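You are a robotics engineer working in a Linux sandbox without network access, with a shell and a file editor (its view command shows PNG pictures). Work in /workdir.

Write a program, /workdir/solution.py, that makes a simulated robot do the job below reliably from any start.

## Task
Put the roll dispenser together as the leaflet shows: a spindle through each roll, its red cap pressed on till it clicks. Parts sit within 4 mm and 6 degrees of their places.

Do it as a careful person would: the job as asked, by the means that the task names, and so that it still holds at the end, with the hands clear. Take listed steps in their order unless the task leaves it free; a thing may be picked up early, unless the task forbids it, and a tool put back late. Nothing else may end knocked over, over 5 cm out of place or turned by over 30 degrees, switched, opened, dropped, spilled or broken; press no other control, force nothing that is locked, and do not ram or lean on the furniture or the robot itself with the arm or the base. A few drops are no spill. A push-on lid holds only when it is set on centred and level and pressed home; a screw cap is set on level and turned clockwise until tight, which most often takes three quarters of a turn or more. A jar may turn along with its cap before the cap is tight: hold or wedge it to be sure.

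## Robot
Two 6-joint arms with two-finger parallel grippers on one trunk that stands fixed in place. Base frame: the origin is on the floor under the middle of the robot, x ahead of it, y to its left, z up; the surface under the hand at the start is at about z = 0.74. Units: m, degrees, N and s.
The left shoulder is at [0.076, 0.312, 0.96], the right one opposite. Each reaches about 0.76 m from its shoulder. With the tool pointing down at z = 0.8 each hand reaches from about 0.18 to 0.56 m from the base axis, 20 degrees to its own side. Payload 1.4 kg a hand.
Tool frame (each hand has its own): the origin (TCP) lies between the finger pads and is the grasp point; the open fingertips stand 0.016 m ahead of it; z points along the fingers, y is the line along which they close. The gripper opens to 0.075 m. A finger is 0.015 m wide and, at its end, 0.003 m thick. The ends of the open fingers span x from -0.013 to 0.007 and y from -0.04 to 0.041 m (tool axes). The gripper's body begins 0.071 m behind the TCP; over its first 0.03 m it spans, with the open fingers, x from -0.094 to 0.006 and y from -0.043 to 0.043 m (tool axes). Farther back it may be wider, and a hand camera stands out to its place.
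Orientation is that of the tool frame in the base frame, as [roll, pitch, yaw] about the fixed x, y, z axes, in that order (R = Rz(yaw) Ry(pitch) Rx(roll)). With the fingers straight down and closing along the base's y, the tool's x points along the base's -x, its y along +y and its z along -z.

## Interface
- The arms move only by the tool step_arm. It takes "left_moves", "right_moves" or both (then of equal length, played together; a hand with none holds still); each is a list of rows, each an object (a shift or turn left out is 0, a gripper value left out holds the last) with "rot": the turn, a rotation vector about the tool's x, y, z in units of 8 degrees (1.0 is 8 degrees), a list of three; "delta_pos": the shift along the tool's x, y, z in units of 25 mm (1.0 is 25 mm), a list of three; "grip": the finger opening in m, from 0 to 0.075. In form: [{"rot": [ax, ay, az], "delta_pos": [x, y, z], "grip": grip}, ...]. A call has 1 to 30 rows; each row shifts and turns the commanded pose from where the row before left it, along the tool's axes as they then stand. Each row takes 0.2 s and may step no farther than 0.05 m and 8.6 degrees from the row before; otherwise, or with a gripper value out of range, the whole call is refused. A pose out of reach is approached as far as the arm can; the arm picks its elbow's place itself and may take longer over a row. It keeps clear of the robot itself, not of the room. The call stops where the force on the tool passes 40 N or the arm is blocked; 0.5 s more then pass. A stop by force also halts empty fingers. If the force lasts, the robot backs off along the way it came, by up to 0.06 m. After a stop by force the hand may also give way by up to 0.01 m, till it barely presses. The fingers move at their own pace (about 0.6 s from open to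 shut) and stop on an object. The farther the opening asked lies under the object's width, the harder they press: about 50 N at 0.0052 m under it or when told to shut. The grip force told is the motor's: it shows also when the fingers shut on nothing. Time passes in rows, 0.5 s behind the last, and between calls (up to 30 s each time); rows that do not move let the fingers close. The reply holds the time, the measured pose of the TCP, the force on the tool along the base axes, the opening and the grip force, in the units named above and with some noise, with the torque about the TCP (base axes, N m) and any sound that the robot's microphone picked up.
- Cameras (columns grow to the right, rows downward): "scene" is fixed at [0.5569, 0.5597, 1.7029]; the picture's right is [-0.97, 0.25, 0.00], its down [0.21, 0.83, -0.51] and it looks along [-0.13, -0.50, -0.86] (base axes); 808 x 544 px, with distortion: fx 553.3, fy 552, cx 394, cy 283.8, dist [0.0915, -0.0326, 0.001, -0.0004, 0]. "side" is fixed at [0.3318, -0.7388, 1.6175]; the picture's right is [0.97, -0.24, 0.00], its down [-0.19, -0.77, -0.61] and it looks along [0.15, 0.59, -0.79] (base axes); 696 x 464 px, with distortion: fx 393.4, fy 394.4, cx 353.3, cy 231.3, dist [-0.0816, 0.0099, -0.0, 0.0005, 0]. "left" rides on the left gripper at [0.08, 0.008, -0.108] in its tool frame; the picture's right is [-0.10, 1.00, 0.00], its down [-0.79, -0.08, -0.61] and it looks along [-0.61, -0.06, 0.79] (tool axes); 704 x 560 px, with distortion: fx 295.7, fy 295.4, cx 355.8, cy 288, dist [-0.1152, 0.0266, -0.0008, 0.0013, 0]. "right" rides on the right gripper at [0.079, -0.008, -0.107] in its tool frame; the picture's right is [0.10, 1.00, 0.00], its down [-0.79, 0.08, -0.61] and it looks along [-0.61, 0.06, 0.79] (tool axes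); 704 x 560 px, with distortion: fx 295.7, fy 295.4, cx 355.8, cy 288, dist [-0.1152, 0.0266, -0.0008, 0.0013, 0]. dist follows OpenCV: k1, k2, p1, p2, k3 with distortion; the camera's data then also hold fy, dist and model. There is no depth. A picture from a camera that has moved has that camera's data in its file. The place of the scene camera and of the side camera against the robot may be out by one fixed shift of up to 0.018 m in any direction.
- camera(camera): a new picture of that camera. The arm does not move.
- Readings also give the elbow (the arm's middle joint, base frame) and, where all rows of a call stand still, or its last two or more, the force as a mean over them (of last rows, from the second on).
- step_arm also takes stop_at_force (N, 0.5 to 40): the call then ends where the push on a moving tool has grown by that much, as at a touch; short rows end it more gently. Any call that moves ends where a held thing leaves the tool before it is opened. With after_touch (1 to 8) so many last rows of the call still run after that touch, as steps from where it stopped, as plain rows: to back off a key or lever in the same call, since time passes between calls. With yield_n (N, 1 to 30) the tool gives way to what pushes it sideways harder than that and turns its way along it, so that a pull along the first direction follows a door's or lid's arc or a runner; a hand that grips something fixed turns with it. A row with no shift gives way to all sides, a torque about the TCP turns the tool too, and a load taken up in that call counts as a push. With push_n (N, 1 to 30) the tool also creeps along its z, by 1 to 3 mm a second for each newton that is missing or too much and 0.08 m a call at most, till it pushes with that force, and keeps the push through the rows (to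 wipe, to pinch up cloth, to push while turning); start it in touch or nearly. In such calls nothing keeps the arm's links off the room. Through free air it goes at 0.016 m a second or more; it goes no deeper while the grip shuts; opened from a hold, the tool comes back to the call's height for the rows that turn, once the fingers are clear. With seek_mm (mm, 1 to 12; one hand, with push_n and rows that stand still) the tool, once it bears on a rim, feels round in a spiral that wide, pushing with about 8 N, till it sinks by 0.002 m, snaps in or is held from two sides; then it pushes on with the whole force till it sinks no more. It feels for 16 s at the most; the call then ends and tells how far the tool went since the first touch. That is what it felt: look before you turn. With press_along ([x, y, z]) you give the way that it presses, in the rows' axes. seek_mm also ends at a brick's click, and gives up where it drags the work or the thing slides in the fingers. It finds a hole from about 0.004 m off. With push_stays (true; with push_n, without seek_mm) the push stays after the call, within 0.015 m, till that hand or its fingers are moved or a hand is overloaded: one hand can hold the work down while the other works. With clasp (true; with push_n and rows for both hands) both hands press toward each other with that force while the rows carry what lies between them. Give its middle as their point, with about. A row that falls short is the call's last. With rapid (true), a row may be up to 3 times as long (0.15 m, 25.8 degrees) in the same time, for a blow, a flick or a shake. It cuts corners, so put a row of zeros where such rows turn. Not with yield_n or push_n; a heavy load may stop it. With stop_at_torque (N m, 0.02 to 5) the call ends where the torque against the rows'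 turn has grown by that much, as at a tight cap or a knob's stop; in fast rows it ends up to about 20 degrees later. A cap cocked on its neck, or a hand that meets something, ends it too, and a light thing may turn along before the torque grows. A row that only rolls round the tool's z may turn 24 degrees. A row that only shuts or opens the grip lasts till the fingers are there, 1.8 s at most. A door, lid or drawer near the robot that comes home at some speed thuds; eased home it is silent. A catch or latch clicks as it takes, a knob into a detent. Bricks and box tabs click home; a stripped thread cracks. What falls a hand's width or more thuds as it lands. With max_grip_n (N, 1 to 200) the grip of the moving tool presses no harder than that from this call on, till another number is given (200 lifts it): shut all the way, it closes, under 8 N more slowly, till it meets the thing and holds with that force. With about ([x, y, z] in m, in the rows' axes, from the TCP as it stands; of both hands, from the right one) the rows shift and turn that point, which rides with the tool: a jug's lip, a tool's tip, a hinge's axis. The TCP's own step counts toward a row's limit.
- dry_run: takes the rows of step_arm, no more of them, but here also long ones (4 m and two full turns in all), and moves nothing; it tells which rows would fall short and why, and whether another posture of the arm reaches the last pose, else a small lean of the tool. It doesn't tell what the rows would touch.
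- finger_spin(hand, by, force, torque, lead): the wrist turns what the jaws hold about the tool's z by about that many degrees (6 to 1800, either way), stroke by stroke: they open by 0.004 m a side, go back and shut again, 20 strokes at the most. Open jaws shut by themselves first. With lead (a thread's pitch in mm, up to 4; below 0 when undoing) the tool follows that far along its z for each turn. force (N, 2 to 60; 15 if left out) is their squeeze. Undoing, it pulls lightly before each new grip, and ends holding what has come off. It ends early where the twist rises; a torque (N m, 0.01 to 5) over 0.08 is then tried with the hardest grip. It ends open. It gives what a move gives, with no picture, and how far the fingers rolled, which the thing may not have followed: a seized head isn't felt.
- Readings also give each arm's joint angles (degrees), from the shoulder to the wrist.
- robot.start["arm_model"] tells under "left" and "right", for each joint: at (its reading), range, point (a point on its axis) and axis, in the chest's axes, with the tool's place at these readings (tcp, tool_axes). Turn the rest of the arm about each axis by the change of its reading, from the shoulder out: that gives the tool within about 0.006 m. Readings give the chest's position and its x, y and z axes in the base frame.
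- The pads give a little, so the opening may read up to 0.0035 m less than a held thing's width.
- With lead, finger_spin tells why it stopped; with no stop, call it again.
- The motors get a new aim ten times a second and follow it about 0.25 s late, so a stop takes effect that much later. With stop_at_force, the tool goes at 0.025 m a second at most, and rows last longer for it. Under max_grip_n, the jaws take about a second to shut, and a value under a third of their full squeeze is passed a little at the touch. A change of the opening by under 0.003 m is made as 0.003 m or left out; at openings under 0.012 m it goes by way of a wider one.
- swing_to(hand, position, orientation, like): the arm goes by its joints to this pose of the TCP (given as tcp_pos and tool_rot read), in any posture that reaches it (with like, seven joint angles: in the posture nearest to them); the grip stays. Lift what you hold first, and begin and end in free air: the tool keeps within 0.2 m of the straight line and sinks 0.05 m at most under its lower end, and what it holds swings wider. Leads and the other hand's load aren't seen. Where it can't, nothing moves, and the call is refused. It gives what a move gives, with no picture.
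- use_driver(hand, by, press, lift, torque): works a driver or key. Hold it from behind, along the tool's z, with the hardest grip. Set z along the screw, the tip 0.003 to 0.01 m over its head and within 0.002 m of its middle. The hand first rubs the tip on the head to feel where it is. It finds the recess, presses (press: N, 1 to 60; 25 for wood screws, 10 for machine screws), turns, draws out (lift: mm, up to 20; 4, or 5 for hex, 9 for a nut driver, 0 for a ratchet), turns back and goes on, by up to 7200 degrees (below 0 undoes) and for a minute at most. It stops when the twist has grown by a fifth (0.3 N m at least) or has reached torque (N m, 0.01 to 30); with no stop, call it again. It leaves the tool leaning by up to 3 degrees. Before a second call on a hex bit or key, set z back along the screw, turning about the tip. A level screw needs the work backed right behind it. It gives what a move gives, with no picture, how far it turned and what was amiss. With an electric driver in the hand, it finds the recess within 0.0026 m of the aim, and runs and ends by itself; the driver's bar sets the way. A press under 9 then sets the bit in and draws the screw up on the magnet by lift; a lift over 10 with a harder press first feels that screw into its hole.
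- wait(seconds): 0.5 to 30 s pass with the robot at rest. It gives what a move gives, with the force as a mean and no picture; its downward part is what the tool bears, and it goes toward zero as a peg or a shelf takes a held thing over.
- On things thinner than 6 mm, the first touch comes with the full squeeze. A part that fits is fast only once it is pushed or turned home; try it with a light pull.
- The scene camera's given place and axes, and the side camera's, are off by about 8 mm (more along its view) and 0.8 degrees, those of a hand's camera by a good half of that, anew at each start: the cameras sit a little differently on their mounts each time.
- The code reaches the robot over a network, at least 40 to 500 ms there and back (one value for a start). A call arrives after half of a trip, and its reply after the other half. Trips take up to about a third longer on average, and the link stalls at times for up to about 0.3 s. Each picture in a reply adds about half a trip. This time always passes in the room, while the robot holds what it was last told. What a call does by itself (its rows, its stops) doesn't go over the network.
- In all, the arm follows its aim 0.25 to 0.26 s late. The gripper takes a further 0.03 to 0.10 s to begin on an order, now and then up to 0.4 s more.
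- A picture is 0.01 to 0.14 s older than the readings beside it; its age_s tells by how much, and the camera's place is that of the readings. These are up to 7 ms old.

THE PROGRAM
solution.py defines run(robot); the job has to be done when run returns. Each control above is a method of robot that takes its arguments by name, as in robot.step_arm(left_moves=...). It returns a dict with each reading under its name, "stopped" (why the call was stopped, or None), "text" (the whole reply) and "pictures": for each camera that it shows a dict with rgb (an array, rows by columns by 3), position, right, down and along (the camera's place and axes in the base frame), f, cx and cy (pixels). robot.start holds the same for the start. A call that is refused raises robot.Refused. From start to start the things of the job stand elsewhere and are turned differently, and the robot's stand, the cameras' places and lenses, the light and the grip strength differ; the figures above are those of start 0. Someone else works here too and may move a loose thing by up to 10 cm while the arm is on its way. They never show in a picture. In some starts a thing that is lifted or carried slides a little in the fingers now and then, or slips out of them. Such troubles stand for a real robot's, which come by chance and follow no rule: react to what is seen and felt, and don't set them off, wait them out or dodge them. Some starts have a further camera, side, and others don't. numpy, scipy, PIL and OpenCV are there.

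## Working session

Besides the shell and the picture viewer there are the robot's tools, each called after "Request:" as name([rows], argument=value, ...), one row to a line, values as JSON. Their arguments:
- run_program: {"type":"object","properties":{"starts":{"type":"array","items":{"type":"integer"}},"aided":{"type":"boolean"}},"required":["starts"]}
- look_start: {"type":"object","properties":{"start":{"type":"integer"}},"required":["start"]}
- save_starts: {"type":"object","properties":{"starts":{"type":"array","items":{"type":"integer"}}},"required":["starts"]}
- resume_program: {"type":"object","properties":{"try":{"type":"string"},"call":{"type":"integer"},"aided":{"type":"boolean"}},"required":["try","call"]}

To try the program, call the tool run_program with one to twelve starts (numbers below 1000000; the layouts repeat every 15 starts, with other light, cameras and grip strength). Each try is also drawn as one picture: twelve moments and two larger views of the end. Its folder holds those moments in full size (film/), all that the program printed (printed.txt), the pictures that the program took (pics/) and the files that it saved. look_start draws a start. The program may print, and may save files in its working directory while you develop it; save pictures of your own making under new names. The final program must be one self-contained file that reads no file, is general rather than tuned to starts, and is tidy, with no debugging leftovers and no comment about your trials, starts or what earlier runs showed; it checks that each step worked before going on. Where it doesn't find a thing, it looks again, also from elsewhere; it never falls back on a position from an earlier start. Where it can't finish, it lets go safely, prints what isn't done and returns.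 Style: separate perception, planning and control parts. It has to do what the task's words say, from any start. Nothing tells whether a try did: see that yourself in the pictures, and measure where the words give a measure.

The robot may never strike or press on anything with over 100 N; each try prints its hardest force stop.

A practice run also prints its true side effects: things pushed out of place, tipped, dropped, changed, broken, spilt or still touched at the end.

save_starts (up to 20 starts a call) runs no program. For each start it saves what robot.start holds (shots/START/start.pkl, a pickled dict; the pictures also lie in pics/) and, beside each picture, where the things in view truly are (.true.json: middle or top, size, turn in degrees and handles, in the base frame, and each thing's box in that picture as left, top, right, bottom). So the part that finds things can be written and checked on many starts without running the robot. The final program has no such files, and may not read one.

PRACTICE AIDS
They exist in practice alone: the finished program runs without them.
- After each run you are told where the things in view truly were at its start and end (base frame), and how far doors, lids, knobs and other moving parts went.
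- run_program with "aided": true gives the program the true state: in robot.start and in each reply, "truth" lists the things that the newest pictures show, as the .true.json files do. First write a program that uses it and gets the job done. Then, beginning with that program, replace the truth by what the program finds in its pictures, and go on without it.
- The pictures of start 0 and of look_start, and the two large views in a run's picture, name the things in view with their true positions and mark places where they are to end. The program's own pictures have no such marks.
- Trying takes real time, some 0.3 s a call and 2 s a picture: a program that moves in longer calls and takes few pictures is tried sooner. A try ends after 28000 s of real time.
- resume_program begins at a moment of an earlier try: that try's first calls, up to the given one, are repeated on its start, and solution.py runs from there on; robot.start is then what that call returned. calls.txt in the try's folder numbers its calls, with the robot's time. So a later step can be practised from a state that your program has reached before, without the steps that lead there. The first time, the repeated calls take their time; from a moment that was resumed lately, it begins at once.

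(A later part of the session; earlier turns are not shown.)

```bash
cd /workdir; cp solution.py old/clean_t.py; cp -r src old/src_t; sed -n 125,349p src/h_work.py
```

```text
# ======================================================================================
# Planning: room to work in
# ======================================================================================
# Areas in the frame's own axes (middle, half size): under the frame, at the spindles' way in,
# along all of their lane, and where the caps are pressed on.
FOOTPRINT = (0.0, 0.0), (0.113, 0.104)
GATE = (0.143, 0.016), (0.03, 0.088)
LANE = (0.265, 0.016), (0.152, 0.088)
CAP_SIDE = (-0.185, 0.016), (0.075, 0.088)
LEANS = (-22, -11, 0, 11, 22)
Slide = namedtuple('Slide', 'cost way in_the_way')


def outside(areas, sites, points):
    """How far points stay outside the areas of a frame at one site or at many."""
    local = (points[..., :2] - sites[..., None, :2, 3]) @ sites[..., :2, :2]
    return np.min([(np.abs(local - middle) - half).max(-1) for middle, half in areas], 0)


def inside_table(belief, points):
    low, high = belief.table_top
    return np.minimum(points[..., :2] - low, high - points[..., :2]).min(-1)


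def ground_plan(belief, names):
    skins = [apply(belief.pose(name), thing_skin(belief.shapes[name])) for name in names]
    points = np.vstack([*skins, np.zeros((1, 3))])
    points = points[points[:, 2] < TABLE + 0.12]
    return points[np.unique(np.round(points[:, :2] / 0.012), axis=0, return_index=True)[1]]


def lying_about(belief, names):
    return [name for name in names if belief.knows(name) and belief.parent[name] is None]


def fixtures(belief):
    """What stays where it is: the leaflet, the rest and the spindles on it."""
    return lying_about(belief, ('leaflet', 'rest')) + belief.children('rest')


def frame_gaps(belief, sites, names):
    """How far the things stay from a frame at each of the sites."""
    return outside([FOOTPRINT], sites, ground_plan(belief, names)).min(-1)


def edge_gaps(belief, sites):
    """How far its corners stay inside the table's edge and in front of the robot's platform."""
    corners = lattice((-1, 1), (-1, 1), [0]) * (*FOOTPRINT[1], 0)
    corners = np.swapaxes(sites[..., :3, :3] @ corners.T + sites[..., :3, 3:], -1, -2)
    return np.minimum(inside_table(belief, corners) + 0.025, corners[..., 0] - 0.165).min(-1)


def in_lanes(belief, sites, name):
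    """Whether a thing lies where the spindles or the caps come in."""
    return (outside([LANE, CAP_SIDE], sites, ground_plan(belief, [name])).min(-1) < 0.015) & (name not in ROLLS)


def loose_things(belief):
    return lying_about(belief, (*ROLLS, *SPINDLES, *CAPS, 'bar'))


def rooms_along(belief, hands, rows, grasps, leans=LEANS):
    """The joints' least room along rows of poses, for each hand and grasp, at the lean that suits it best."""
    tools = np.array([[spun(EX * lean * DEG) @ grasp for grasp in grasps] for lean in leans])
    slant = 18 * DEG * (1 + tools[:, :, 2, 2])
    return np.concatenate([(belief.joints_for(hand, rows[..., None, None, :, :] @ tools)[1].min(-3) - slant).max(-2)
                           for hand in hands], -1)


def fitting_rooms(belief, name, sites):
    """The same for fitting a part: by site of the frame, by cradle that it may go to, and by hand and grasp."""
    if name in SPINDLES + CAPS:
        stops = [(x, 0.01) for x in ((CAP_HOME, CAP_START) if name in CAPS else (SPINDLE_HOME, 0.09, 0.18))]
        stops += [(SPINDLE_START + 0.01, 0.04)] * (name in SPINDLES)
        rows = [[on_axis(cradle, x, up) for x, up in stops] for cradle in (0, 2)]
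    else:
        seat = BAR_SEAT if name == 'bar' else on_axis(ROLLS.index(name))
        rows = [[seat, shifted(seat, EZ * HOVER)]]
    hands, grasps = FITTING[name]
    leans = LEANS if name in SPINDLES + CAPS else [0]
    return rooms_along(belief, hands, sites[:, None, None] @ rows, usual_grasps(grasps), leans)


def work_costs(belief, sites):
    """How near to their limits the joints come at each site of the frame, and how many parts need two grasps."""
    rooms, costs = [], np.zeros(len(sites))
    for names in (SPINDLES, CAPS, ['bar'], ROLLS[:1]):
        hands, grasps = FITTING[names[0]]
        fits = fitting_rooms(belief, names[0], sites)
        rooms.append(fits.max(2).min(1))
        for name in filter(belief.knows, names):
            picks = rooms_along(belief, hands, belief.pose(name)[None], usual_grasps(grasps))
            costs += 0.8 * ramp(np.minimum(fits, picks).max(2), 7 * DEG, 0).mean(1)
    room = np.min(rooms, 0)
    return np.where(room > DEG, costs + 4 * ramp(room, 14 * DEG, DEG) ** 2, np.inf)


def site_costs(belief, sites):
    """What speaks against doing the job at each site: the table's edge, fixtures, and the arms' reach."""
    fixed = ground_plan(belief, fixtures(belief))
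    gap, gate, lane = (outside(areas, sites, fixed).min(1) for areas in ([FOOTPRINT], [GATE, CAP_SIDE], [LANE]))
    gap = np.minimum(gap, edge_gaps(belief, sites))
    costs = 3 * ramp(gap, 0.045, 0.015) ** 2 + 3 * ramp(gate, 0.05, 0.0) ** 2 + ramp(lane, 0.025, 0.0)
    costs[(gap < 0.015) | (gate < 0)] = np.inf
    for batch in np.array_split(np.flatnonzero(np.isfinite(costs)), 10):
        costs[batch] += work_costs(belief, sites[batch])
    return costs + 0.3 * sum(in_lanes(belief, sites, name) for name in loose_things(belief))


def plan_slide(belief, site):
    """The best way to slide the frame to a site, round a corner if need be, and what has to be shifted first."""
    start = belief.pose('frame')
    short = wrap(heading(site) - heading(start))
    angles = [short] + [short - np.copysign(2 * np.pi, short)] * bool(abs(short) > 120 * DEG)
    table = lattice(*[np.arange(-3, 4) * 0.035] * 2, (0.05, 0.5, 0.95), angles)
    corners = np.c_[(start[:2, 3] + site[:2, 3]) / 2 + table[:, :2], table[:, 2] * table[:, 3]]
    ends = np.c_[np.tile(site[:2, 3], (len(table), 1)), table[:, 3]]
    states = np.concatenate([np.linspace(np.r_[start[:2, 3], 0], corners, 11), np.linspace(corners, ends, 11)[1:]])
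    ways = flat_pose(states[..., 0], states[..., 1], TABLE, heading(start) + states[..., 2])

    def judged(gaps, least):
        return (gaps < min(gaps[0, 0] - 3 * MM, least)).any(0), 2 * (ramp(gaps, 0.035, 0.01) ** 2).mean(0)
    blocked, costs = judged(np.minimum(frame_gaps(belief, ways, fixtures(belief)), edge_gaps(belief, ways)), 0.014)
    costs += np.where(blocked, np.inf, 1.5 * norm(np.diff(states, axis=0) * (1, 1, 0.1), axis=2).sum(0))
    hits = {}
    for name in loose_things(belief):
        hits[name], tight = judged(frame_gaps(belief, ways, [name]), 0.02)
        costs += np.where(hits[name], 0.7, tight)
    best = np.argmin(costs)
    return Slide(costs[best], ways[:, best], [name for name in hits if hits[name][best]])


def slide_station(slide):
    """All of a slide or, where no one grasp can follow it that far, its first part."""
    rows = [slide.way[np.linspace(last, 0, 21).round().astype(int)] for last in (20, 15, 11, 7)]
    costs = np.array([0, 3, 3.5, 4]) + (0 if np.isfinite(slide.cost) else np.inf)
    return Station(np.array(rows), costs, HOLDS['frame'].opening, ('frame', *slide.in_the_way))


def choose_site(belief):
    """Where the frame had best stand, so that one hand can work at each of its ends."""
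    now = belief.pose('frame')
    x, y, yaw = lattice(range(320, 531, 15), range(-260, 381, 20), range(-120, -59, 6)).T
    sites = np.vstack([[now], flat_pose(x * MM, y * MM, TABLE, yaw * DEG)])
    costs = site_costs(belief, sites)
    guesses = costs + 1.5 * norm(sites[:, :2, 3] - now[:2, 3], axis=1)
    guesses += 0.7 * sum(frame_gaps(belief, sites, [name]) < 0.02 for name in loose_things(belief))
    tried, best = [], (costs[0] - 0.4, now)
    for k in np.argsort(guesses):
        if guesses[k] >= best[0] or len(tried) > 15:
            break
        if all(norm(sites[k, :2, 3] - place) > 0.025 for place in tried):
            tried.append(sites[k, :2, 3])
            slide = plan_slide(belief, sites[k])
            stations = [pick_station(belief, 'frame')._replace(skip=slide.in_the_way), slide_station(slide)]
            if costs[k] + slide.cost < best[0] and choose_grasp(belief, *FITTING['frame'], stations):
                best = costs[k] + slide.cost, sites[k]
    return best[1]


def free_spots(belief, name, sites):
    """Poses of a thing on the table that are clear of the work at the frame's sites, and their room."""
    shape = belief.shapes[name]
    x, y, yaw = lattice(range(250, 581, 30), range(-600, 601, 30), range(0, 360, 30)).T
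    spots = flat_pose(x * MM, y * MM, 0, yaw * DEG) @ stance(name)
    axis = spots[:, None, :3, 3] + spots[:, None, :3, 0] * np.linspace(shape.low[0], shape.high[0], 9)[:, None]
    others = [other for other in belief.known() if other != name and belief.parent[other] not in HANDS]
    taken = cKDTree(ground_plan(belief, others)[:, :2])
    gaps = [taken.query(axis[..., :2])[0], inside_table(belief, axis) - 0.01, axis[..., 0] - 0.18]
    gaps += [outside([FOOTPRINT], site, axis) - 0.015 for site in sites]
    for area, parts in ((LANE, SPINDLES), (GATE, CAPS), (CAP_SIDE, CAPS)):
        if name not in ROLLS and any(belief.parent.get(part) != 'frame' for part in parts):
            gaps.append(outside([area], sites[-1], axis))
    gap = np.min(gaps, (0, 2)) - shape.high[1]
    return spots[gap > 0.024], gap[gap > 0.024]


def spot_station(belief, name, sites, targets=()):
    """The best free spots to which a thing can be brought, and from which it can go on to the frame.

    The frame is to stand at the last of the sites; the targets, where known, are the thing's stations there.
    """
    def linked(hands, grasps, elsewhere):
        rooms = [rooms_along(belief, hands, spots[:, None], backed(grasps, way), [0]) for way in (0, HOVER)]
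        return np.min(rooms, 0) - 5 * np.maximum(min(elsewhere.max(), 7 * DEG) - elsewhere, 0)
    now, (spots, gap) = belief.pose(name), free_spots(belief, name, sites)
    if belief.parent[name] in HANDS:
        there = linked([belief.parent[name]], upright_grasp(belief.local[name])[None], np.zeros(1))
    else:
        grasps = usual_grasps(SHIFTING[name])
        there = linked(HANDS, grasps, rooms_along(belief, HANDS, levelled(now)[None], grasps))
    hands, grasps = FITTING[name][0], usual_grasps(FITTING[name][1])
    fits = fitting_rooms(belief, name, sites[-1][None])[0].min(0)
    if targets:
        choices = [choose_grasp(belief, [hand], one_grasp(grasp), targets) for hand in hands for grasp in grasps]
        fits = np.array([(8 - choice.cost if choice else -20) * DEG for choice in choices])
    onward = linked(hands, grasps, fits)
    way = norm(spots[:, :2, 3] - now[:2, 3], axis=1)
    costs = 2 * ramp(gap, 0.06, 0.024) ** 2 + 1.5 * way + 3 * (way < 0.06) * (spots[:, :3, 0] @ now[:3, 0] > 0.9)
    costs += 2 * ramp(onward.max(1), 14 * DEG, 0) ** 2 + 10 * ramp(onward.max(1), 2 * DEG, -30 * DEG)
    order = np.argsort(costs + 12 * ramp(there.max(1), 6 * DEG, -10 * DEG))
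    yaws = np.arctan2(spots[order, 1, 0], spots[order, 0, 0]).round(2)
    best = order[sorted({*range(16), *(k for yaw in set(yaws) for k in np.flatnonzero(yaws == yaw)[:2])})]
    costs = [costs[k] + onward_cost(belief, name, spots[k], targets) for k in best]
    rows = [[spots[k], shifted(spots[k], EZ * ABOVE)] for k in best]
    lifts = (0, 4, 8, 14, 22) if belief.parent[name] in HANDS else (0,)
    return round_station(rows, costs, HOLDS[name].opening, (name,), 0 if name == 'bar' else 18, lifts)


def onward_cost(belief, name, spot, targets):
    """What it would cost to take a thing up at a spot for fitting."""
    before = belief.snapshot()
    belief.put(name, None, spot, lying(3, 2))
    choice = choose_grasp(belief, *FITTING[name], [pick_station(belief, name), *targets])
    belief.restore(before)
    return choice.cost if choice else 10


def tipping_station(belief, name):
    """Free spots at which an upset thing is set down on an edge."""
    _, tilt, opening, _ = TIPPING[name]
    spots, gaps = free_spots(belief, name, [belief.pose('frame')])
    costs = 2 * ramp(gaps, 0.07, 0.024) ** 2 + 3 * norm(spots[:, :2, 3] - belief.pose(name)[:2, 3], axis=1)
    places = np.concatenate([shifted(spots, EZ * 0.006) @ spun(way * tilt) for way in (1, -1)])
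    return Station(np.stack([places, shifted(places, EZ * ABOVE)], 1), np.tile(costs, 2), opening, (name,))
```

```bash
cd /workdir; sed -n 1,275p src/g_plan.py; sed -n 20,45p runs/044_start1219/calls.txt | awk '{printf "%s %s %s; ",$1,$2,$4}'
```

```text
# ======================================================================================
# Planning: clearance and ways through the air
# ======================================================================================
FAR, ARMS_APART = 0.03, 0.11
HAND_BALLS = ((-0.044, 0, -0.08), (0.06, 0, -0.11))


@functools.lru_cache(maxsize=None)
def hand_skin():
    """Points on the shut hand, the way that each goes as it opens, and the margin that each keeps."""
    shape = gripper_shape(20)
    fine, coarse = shape.skin(5 * MM), shape.skin(16 * MM)
    points = np.vstack([fine[fine[:, 2] > -0.025], coarse[coarse[:, 2] <= -0.025]])
    points = np.vstack([points[shape.distance(points) > -1 * MM], WRIST_IN_TOOL])
    way = np.outer(np.sign(points[:, 1]) * (points[:, 2] > -0.06), EY / 2)
    return points - 0.02 * way, way, np.r_[0.007 * ramp(-points[:-1, 2], 0.0, 0.07), 0.055]


@functools.lru_cache(maxsize=None)
def thing_skin(shape):
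    return shape.skin(0.016 if min(shape.high - shape.low) > 0.05 else 0.01)


class Space:
    """The table, the known things and the other arm at each of the given postures, as obstacles for one hand."""

    def __init__(self, belief, hand, skip=(), postures=()):
        self.belief, self.hand, other = belief, hand, OTHER[hand]
        solids = [(belief.shapes[name], belief.pose(name), 0.015 if name == 'leaflet' else 0.0)
                  for name in belief.known() if name not in skip and belief.parent[name] != hand]
        solids.append((mount_shape(), np.eye(4), 0.0))
        solids += [(belief.gripper(other), belief.tool_at(other, q), 0.008) for q in postures]
        self.arm = np.reshape([belief.balls(other, q) for q in postures], (-1, 3))
        self.hands = np.reshape([apply(belief.tool_at(other, q), HAND_BALLS) for q in postures], (-1, 3))
        self.solids = [(shape, inverse(T), margin) for shape, T, margin in solids]
        boxes = np.array([apply(T, lattice(*zip(s.low - margin, s.high + margin))) for s, T, margin in solids])
        self.lows, self.highs = boxes.min(1), boxes.max(1)

    def gaps(self, poses, points, margins=0.0, table=1.0, far=FAR):
        """For each pose, how far its points stay from everything (far at most); table scales the height."""
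        poses = np.reshape(poses, (-1, 4, 4))
        world = poses[:, :3, :3] @ points.T + poses[:, :3, 3:]
        margins = np.broadcast_to(margins, len(points))
        gaps = np.minimum((world[:, 2] - TABLE - margins).min(1) * table, far)
        low, high = world - margins - far, world + margins + far
        overlap = (low.min((0, 2)) < self.highs) & (high.max((0, 2)) > self.lows)
        for k in np.flatnonzero(overlap.all(1)):
            shape, back, margin = self.solids[k]
            near = ((low < self.highs[k, :, None]) & (high > self.lows[k, :, None])).all(1) & (gaps[:, None] > 0)
            which, point = np.nonzero(near)
            if len(which):
                distances = shape.distance(apply(back, world[which, :, point]))
                np.minimum.at(gaps, which, distances - margins[point] - margin)
        for centre in self.arm:
            if norm(np.clip(centre, low.min((0, 2)), high.max((0, 2))) - centre) < ARM_RADIUS:
                gaps = np.minimum(gaps, (norm(world - centre[:, None], axis=1) - margins).min(1) - ARM_RADIUS - 0.01)
        return gaps

    def hand_gaps(self, tools, opening, table=1.0, far=FAR):
        points, way, margins = hand_skin()
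        return self.gaps(tools, points + opening * way, margins, table, far)

    def moving_gaps(self, joints, opening):
        """The same at these joint angles, for the hand, what it holds, and its arm against the other one."""
        belief, load = self.belief, self.belief.load(self.hand)
        tools = np.array([belief.tool_at(self.hand, q) for q in joints])
        gaps = self.hand_gaps(tools, opening)
        if load:
            gaps = np.minimum(gaps, self.gaps(tools @ belief.local[load], thing_skin(belief.shapes[load])))
        return np.minimum(gaps, self.arm_gaps(joints))

    def arm_gaps(self, joints):
        """How far the arm and its hand stay from the other ones, beyond what the robot keeps by itself."""
        belief, hand = self.belief, self.hand
        own = np.array([[*belief.balls(hand, q), *apply(belief.tool_at(hand, q), HAND_BALLS)] for q in joints])
        apart = norm(own[:, :, None] - np.vstack([self.arm, self.hands]), axis=3).min((1, 2), initial=1.0)
        return apart - ARMS_APART


def joint_line(a, b, step=4 * DEG):
    return np.linspace(a, b, int(np.abs((b - a) * (1.3, 1.3, 1, 1, 1, 0.7)).max() / step) + 2)[1:]


def plan_way(belief, hand, goal, opening):
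    """Joint angles to go through toward the goal, over the things; None if there is no clear way."""
    space, start = Space(belief, hand, postures=[belief.joints(OTHER[hand])]), belief.joints(hand)

    def raised(q, angle):
        q = q + np.array([0, -1.2, 0.2, 1, 0, 0]) * angle * DEG
        q[3] = min(q[3], JOINT_HIGH[3] - 3 * DEG + belief.local[f'joints {hand}'][3])
        return q
    ends, best = space.moving_gaps([start, goal], opening), (-np.inf, None)
    if ends[1] < min(ends[0], 0):
        return None
    for up, down in sorted(itertools.product((0, 3, 6, 10, 16, 26), repeat=2), key=sum):
        corners = [start] + [raised(q, angle) for q, angle in ((start, up), (goal, down)) if angle] + [goal]
        way = np.vstack([joint_line(a, b) for a, b in zip(corners, corners[1:])])
        steps = np.arange(len(way))
        needed = np.minimum(np.minimum(ends[0] + 2 * MM * steps, ends[1] + 2 * MM * steps[::-1]) - 3 * MM, 0.025)
        found = space.moving_gaps(way, opening)
        if (found >= needed).all():
            return corners[1:]
        if (found >= np.minimum(needed, 0.008)).all() and (found - needed).min() > best[0]:
            best = (found - needed).min(), corners[1:]
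    return best[1]


def plan_parting(belief, hand):
    """Poses a short straight way off that take a hand clear of the other arm, the best first."""
    space = Space(belief, hand, postures=[belief.joints(OTHER[hand])])
    ways = [unit(way) for way in lattice((-1, 0, 1), (-1, 0, 1), (0, 1)) if way.any()]
    tools = np.array([shifted(belief.pose(hand), way * 0.06) for way in ways])
    joints, room = belief.joints_for(hand, tools)
    gains = space.arm_gaps(joints) - space.arm_gaps([belief.joints(hand)])
    good = (room > 0) & (gains > 0.02) & (space.hand_gaps(tools, belief.opening[hand]) > 0.015)
    return tools[good][np.argsort(-gains[good])]


def plan_view(belief, hands, targets, rays, distances, postures=()):
    """A hand and a pose of its tool from which its camera sees the targets, the first along one of the rays."""
    rolls = np.array([turn(EZ * roll * DEG) for roll in range(0, 360, 20)])
    aims = np.array([facing(unit((u, v, 1))).T for u, v in ((0, -0.5), (0, -0.25), (0.5, -0.45), (-0.5, -0.45))])
    turns = np.array([facing(ray) for ray in rays])[:, None, None] @ rolls[:, None] @ aims
    turns = turns.reshape(len(rays), -1, 3, 3)
    cameras = np.tile(np.eye(4), (len(distances), *turns.shape[:2], 1, 1))
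    cameras[..., :3, :3] = turns
    cameras[..., :3, 3] = targets[0] - np.multiply.outer(distances, rays)[:, :, None]
    cameras = cameras.reshape(-1, 4, 4)
    points = (targets - cameras[:, None, :3, 3]) @ cameras[:, :3, :3]
    u, v = np.abs(points[..., 0] / points[..., 2]), points[..., 1] / points[..., 2]
    hidden = (points[..., 2] < 0.05) | (u > 1.05) | (v < -0.9) | (v > np.maximum(u - 0.5, -0.2))
    entries = []
    for hand in hands:
        tools = cameras @ inverse(belief.local[f'camera {hand}'])
        q, room = belief.joints_for(hand, tools)
        costs = 6 * hidden.mean(1) + 2 * ramp(room, 12 * DEG, 2 * DEG) + 0.5 * norm(q - belief.joints(hand), axis=1)
        space = Space(belief, hand, postures=postures)
        for k in [k for k in np.argsort(costs) if room[k] > 2 * DEG][:600]:
            if space.moving_gaps([q[k]], OPEN)[0] > 0.025:
                entries.append((costs[k], hand, tools[k]))
                break
    return min(entries, key=lambda entry: entry[0])[1:] if entries else None


def facing(ray):
    """A rotation that turns z into the ray."""
    side = unit(np.cross(ray, EX if abs(ray[0]) < 0.8 else EY))
    return np.c_[side, np.cross(ray, side), ray]


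def downward(azimuths, tilts):
    """Rays that slant down by these tilts from the vertical, toward these azimuths."""
    return np.array([turn(EZ * azimuth) @ turn(EY * -tilt * DEG) @ -EZ for azimuth in azimuths for tilt in tilts])


# ======================================================================================
# Planning: grasps
# ======================================================================================
def grasp_pose(along, pitch, flip, depth):
    """The tool in the frame of a long thing that it takes from above; the pitch leans it toward +x."""
    R = turn(EY * pitch) @ turn(EZ * np.pi * flip) @ TOOL_DOWN
    return pose(EX * along - R[:, 2] * depth, R)


def backed(tool, distance):
    """The tool drawn back along its fingers."""
    return tool @ pose(EZ * -distance)


HOVER = 0.065
# One end of a transfer: its choices, each a row of poses of the thing (the first is where the fingers
# close or open), what each choice costs, the fingers' opening, and what may be touched.
Station = namedtuple('Station', 'places costs opening skip')
Grasps = namedtuple('Grasps', 'poses costs')
Choice = namedtuple('Choice', 'cost hand grasp picks')


def tools_at(station, grasps):
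    """Tool poses by grasp, choice and step; the last two steps lead away along the fingers."""
    tools = station.places @ np.reshape(grasps, (-1, 1, 1, 4, 4))
    return np.concatenate([tools, backed(tools[:, :, :1], 0.03), backed(tools[:, :, :1], HOVER)], 2)


def reach_costs(belief, hand, tools, leeway):
    """What speaks against each row of poses: joints near their limits, and above all a stretched arm."""
    q, room = belief.joints_for(hand, tools)
    room, bend = room.min(-1) + leeway * 2.5 * DEG, q[..., 2].min(-1) - ELBOW_KINK
    costs = 2 * ramp(room, 10 * DEG, 2 * DEG) ** 2 + 3 * ramp(bend, 38 * DEG, 14 * DEG) ** 2
    return np.where(room > 2 * DEG, costs, np.inf)


def cheapest(space, station, tools, costs, limit, leeway):
    """The cost and number of the station's best choice, with its clearance counted in."""
    best, order = (np.inf, None), np.argsort(costs)
    for batch in np.split(order, range(6, len(order), 6)):
        batch = batch[costs[batch] < min(limit, best[0] - 0.5)]
        if not len(batch):
            break
        gaps = space.hand_gaps(tools[batch, 0], station.opening, 2.5, 0.008) + leeway * 2 * MM
        for k, gap in sorted(zip(batch, gaps), key=lambda entry: costs[entry[0]] + narrowness(entry[1])):
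            if costs[k] + narrowness(gap) < min(limit, best[0]):
                gap = min(gap, space.hand_gaps(tools[k, 1:], station.opening, 2.5, 0.008).min() + leeway * 2 * MM)
                best = min(best, (costs[k] + narrowness(gap), k), key=lambda entry: entry[0])
    return best


def narrowness(gap):
    return 3 * ramp(gap, 6.5 * MM, 1.5 * MM) ** 2 if gap > 1.5 * MM else np.inf


def choose_grasp(belief, hands, grasps, stations, leeway=False, enough=8):
    """The hand, the grasp and the choice at each station that cost the least together, or None.

    With leeway, the margins that a first plan keeps may be used up.
    """
    entries, best = [], Choice(np.inf, None, None, None)
    tools = [tools_at(station, grasps.poses) for station in stations]
    for hand in hands:
        costs = [station.costs + reach_costs(belief, hand, T, leeway) for station, T in zip(stations, tools)]
        spaces = [Space(belief, hand, station.skip) for station in stations]
        bounds = grasps.costs + sum(c.min(1) for c in costs)
        entries += [(bounds[g], g, hand, costs, spaces) for g in np.flatnonzero(np.isfinite(bounds))]
    for total, g, hand, costs, spaces in sorted(entries, key=lambda entry: entry[0])[:80]:
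        enough -= best.hand is not None
        if total >= best.cost - 0.1 or enough < 0:
            break
        picks = []
        for station, T, c, space in zip(stations, tools, costs, spaces):
            if total < best.cost:
                total -= c[g].min()
                cost, k = cheapest(space, station, T[g], c[g], best.cost - total, leeway)
                total, picks = total + cost, picks + [k]
        if total < best.cost:
            best = Choice(total, hand, grasps.poses[g], picks)
    return best if best.hand else None


def any_grasp(belief, hands, grasps, stations):
    """The same, with leeway where there is no grasp without it."""
    return choose_grasp(belief, hands, grasps, stations) or choose_grasp(belief, hands, grasps, stations, leeway=True)


def one_grasp(grasp):
    return Grasps(grasp[None], np.zeros(1))


def keep_grasp(belief, hand, grasp, stations):
    return choose_grasp(belief, [hand], one_grasp(grasp), stations, leeway=True)


def grasps_of(alongs, pitches, depth, along_unit=30):
    """All grasps at these places (mm) and pitches (degrees); those in the middle and upright cost least."""
    table = lattice(alongs, pitches, (0, 1))
    poses = np.array([grasp_pose(along * MM, pitch * DEG, flip, depth) for along, pitch, flip in table])
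    return Grasps(poses, (table[:, 0] / along_unit) ** 2 + (table[:, 1] / 30) ** 2)


def usual_grasps(grasps):
    """The cheapest grasp of each orientation."""
    poses = grasps.poses[np.argsort(grasps.costs)]
    return poses[np.sort(np.unique(poses[:, :3, :3].round(3) + 0.0, axis=0, return_index=True)[1])]


def round_station(rows, costs, opening, skip, most_lean, lifts=(0,)):
    """Any of these rows of poses, with the hand leaning sideways by up to so many degrees, if need be a little high."""
    table = lattice(range(len(rows)), np.linspace(-1, 1, 2 * (most_lean // 6) + 1) * most_lean, lifts)
    places = [shifted(np.array(rows[int(k)]) @ spun(EX * lean * DEG), EZ * lift * MM) for k, lean, lift in table]
    extra = 2 * (table[:, 1] / max(most_lean, 1)) ** 2 + (table[:, 2] / 4) ** 2
    return Station(np.array(places), np.array(costs)[table[:, 0].astype(int)] + extra, opening, skip)


def upright_grasp(local):
    """The tool as seen from the round thing in it, rolled about the thing's axis till it stands above."""
    grasp = inverse(local)
    return spun(EX * -np.arctan2(grasp[1, 2], -grasp[2, 2])) @ grasp
20 47.0 step_arm; 21 48.9 step_arm; 22 50.6 step_arm; 23 51.6 step_arm; 24 52.7 step_arm; 25 57.1 step_arm; 26 58.3 step_arm; 27 59.4 step_arm; 28 60.5 step_arm; 29 61.6 step_arm; 30 62.7 step_arm; 31 63.8 step_arm; 32 64.9 step_arm; 33 66.0 step_arm; 34 67.1 step_arm; 35 68.0 step_arm; 36 69.7 step_arm; 37 72.8 step_arm; 38 73.0 camera; 39 74.3 camera; 40 75.2 camera; 41 76.5 camera; 42 79.2 step_arm; 43 79.3 camera; 44 85.8 step_arm; 45 86.7 step_arm; 
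```

```bash
cd /workdir; ls; wc -l src/*.py; grep -n "def spot_station" -A60 src/h_work.py
```

```text
a.txt
a0.pkl
a0.txt
a1.pkl
a1.txt
a2.txt
b.txt
b2.txt
build.py
c1.txt
c2.txt
chk.py
crop.py
dev.py
e1.py
e2.py
e3.py
e4.py
e5.py
e6.py
e7.py
e8.py
e9.py
ed.py
ends
ends_012_start32.pkl
ends_012_start33.pkl
f0.txt
f0_old.txt
f1.txt
f1_old.txt
fake.py
fall.sh
fallen
finger.pkl
fit4b.pkl
fj1.txt
lg.py
m0.txt
m1.txt
mont.py
mount2.pkl
o0.txt
o1.txt
old
pics
pk.py
pr.py
pr2.py
pv.py
recA.txt
recB.txt
res_012_start32.pkl
res_012_start33.pkl
rl.py
runs
shots
solution.py
sp.pkl
src
start0
stops.py
t1.py
t10.py
t100.py
t101.py
t102.py
t103.py
t104.py
t105.py
t106.py
t107.py
t108.py
t109.py
t11.py
t110.py
t111.py
t112.py
t113.py
t114.py
t115.py
t116.py
t117.py
t12.py
t13.py
t14.py
t15.py
t16.py
t17.py
t18.py
t19.py
t2.py
t20.py
t21.py
t22.py
t23.py
t24.py
t25.py
t26.py
t27.py
t28.py
t29.py
t3.py
t30.py
t31.py
t32.py
t33.py
t34.py
t35.py
t36.py
t37.py
t38.py
t39.py
t4.py
t40.py
t41.py
t42.py
t43.py
t44.py
t45.py
t46.py
t47.py
t48.py
t49.py
t5.py
t50.py
t51.py
t52.py
t53.py
t54.py
t55.py
t56.py
t57.py
t58.py
t59.py
t6.py
t60.py
t61.py
t62.py
t63.py
t64.py
t65.py
t66.py
t67.py
t68.py
t69.py
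t7.py
t70.py
t71.py
t72.py
t73.py
t74.py
t75.py
t76.py
t77.py
t78.py
t8.py
t80.py
t81.py
t82.py
t83.py
t84.py
t85.py
t86.py
t87.py
t87b.py
t88.py
t89.py
t9.py
t90.py
t91.py
t92.py
t93.py
t94.py
t95.py
t96.py
t97.py
t98.py
t99.py
top.py
tops.pkl
tr.py
v
zoom.py
   136 src/a_geom.py
    81 src/b_kin.py
   288 src/c_shape.py
   235 src/d_belief.py
   241 src/e_view.py
   538 src/f_eyes.py
   275 src/g_plan.py
   349 src/h_work.py
   216 src/i_arms.py
   328 src/j_hands.py
   503 src/k_job.py
     2 src/l_run.py
   105 src/x_dev.py
    11 src/y_drop.py
    15 src/y_pull.py
    19 src/z_exp134.py
    18 src/z_exp155.py
  3360 total
302:def spot_station(belief, name, sites, targets=()):
303-    """The best free spots to which a thing can be brought, and from which it can go on to the frame.
304-
305-    The frame is to stand at the last of the sites; the targets, where known, are the thing's stations there.
306-    """
307-    def linked(hands, grasps, elsewhere):
308-        rooms = [rooms_along(belief, hands, spots[:, None], backed(grasps, way), [0]) for way in (0, HOVER)]
309-        return np.min(rooms, 0) - 5 * np.maximum(min(elsewhere.max(), 7 * DEG) - elsewhere, 0)
310-    now, (spots, gap) = belief.pose(name), free_spots(belief, name, sites)
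311-    if belief.parent[name] in HANDS:
312-        there = linked([belief.parent[name]], upright_grasp(belief.local[name])[None], np.zeros(1))
313-    else:
314-        grasps = usual_grasps(SHIFTING[name])
315-        there = linked(HANDS, grasps, rooms_along(belief, HANDS, levelled(now)[None], grasps))
316-    hands, grasps = FITTING[name][0], usual_grasps(FITTING[name][1])
317-    fits = fitting_rooms(belief, name, sites[-1][None])[0].min(0)
318-    if targets:
319-        choices = [choose_grasp(belief, [hand], one_grasp(grasp), targets) for hand in hands for grasp in grasps]
320-        fits = np.array([(8 - choice.cost if choice else -20) * DEG for choice in choices])
321-    onward = linked(hands, grasps, fits)
322-    way = norm(spots[:, :2, 3] - now[:2, 3], axis=1)
323-    costs = 2 * ramp(gap, 0.06, 0.024) ** 2 + 1.5 * way + 3 * (way < 0.06) * (spots[:, :3, 0] @ now[:3, 0] > 0.9)
324-    costs += 2 * ramp(onward.max(1), 14 * DEG, 0) ** 2 + 10 * ramp(onward.max(1), 2 * DEG, -30 * DEG)
325-    order = np.argsort(costs + 12 * ramp(there.max(1), 6 * DEG, -10 * DEG))
326-    yaws = np.arctan2(spots[order, 1, 0], spots[order, 0, 0]).round(2)
327-    best = order[sorted({*range(16), *(k for yaw in set(yaws) for k in np.flatnonzero(yaws == yaw)[:2])})]
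328-    costs = [costs[k] + onward_cost(belief, name, spots[k], targets) for k in best]
329-    rows = [[spots[k], shifted(spots[k], EZ * ABOVE)] for k in best]
330-    lifts = (0, 4, 8, 14, 22) if belief.parent[name] in HANDS else (0,)
331-    return round_station(rows, costs, HOLDS[name].opening, (name,), 0 if name == 'bar' else 18, lifts)
332-
333-
334-def onward_cost(belief, name, spot, targets):
335-    """What it would cost to take a thing up at a spot for fitting."""
336-    before = belief.snapshot()
337-    belief.put(name, None, spot, lying(3, 2))
338-    choice = choose_grasp(belief, *FITTING[name], [pick_station(belief, name), *targets])
339-    belief.restore(before)
340-    return choice.cost if choice else 10
341-
342-
343-def tipping_station(belief, name):
344-    """Free spots at which an upset thing is set down on an edge."""
345-    _, tilt, opening, _ = TIPPING[name]
346-    spots, gaps = free_spots(belief, name, [belief.pose('frame')])
347-    costs = 2 * ramp(gaps, 0.07, 0.024) ** 2 + 3 * norm(spots[:, :2, 3] - belief.pose(name)[:2, 3], axis=1)
348-    places = np.concatenate([shifted(spots, EZ * 0.006) @ spun(way * tilt) for way in (1, -1)])
349-    return Station(np.stack([places, shifted(places, EZ * ABOVE)], 1), np.tile(costs, 2), opening, (name,))
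```

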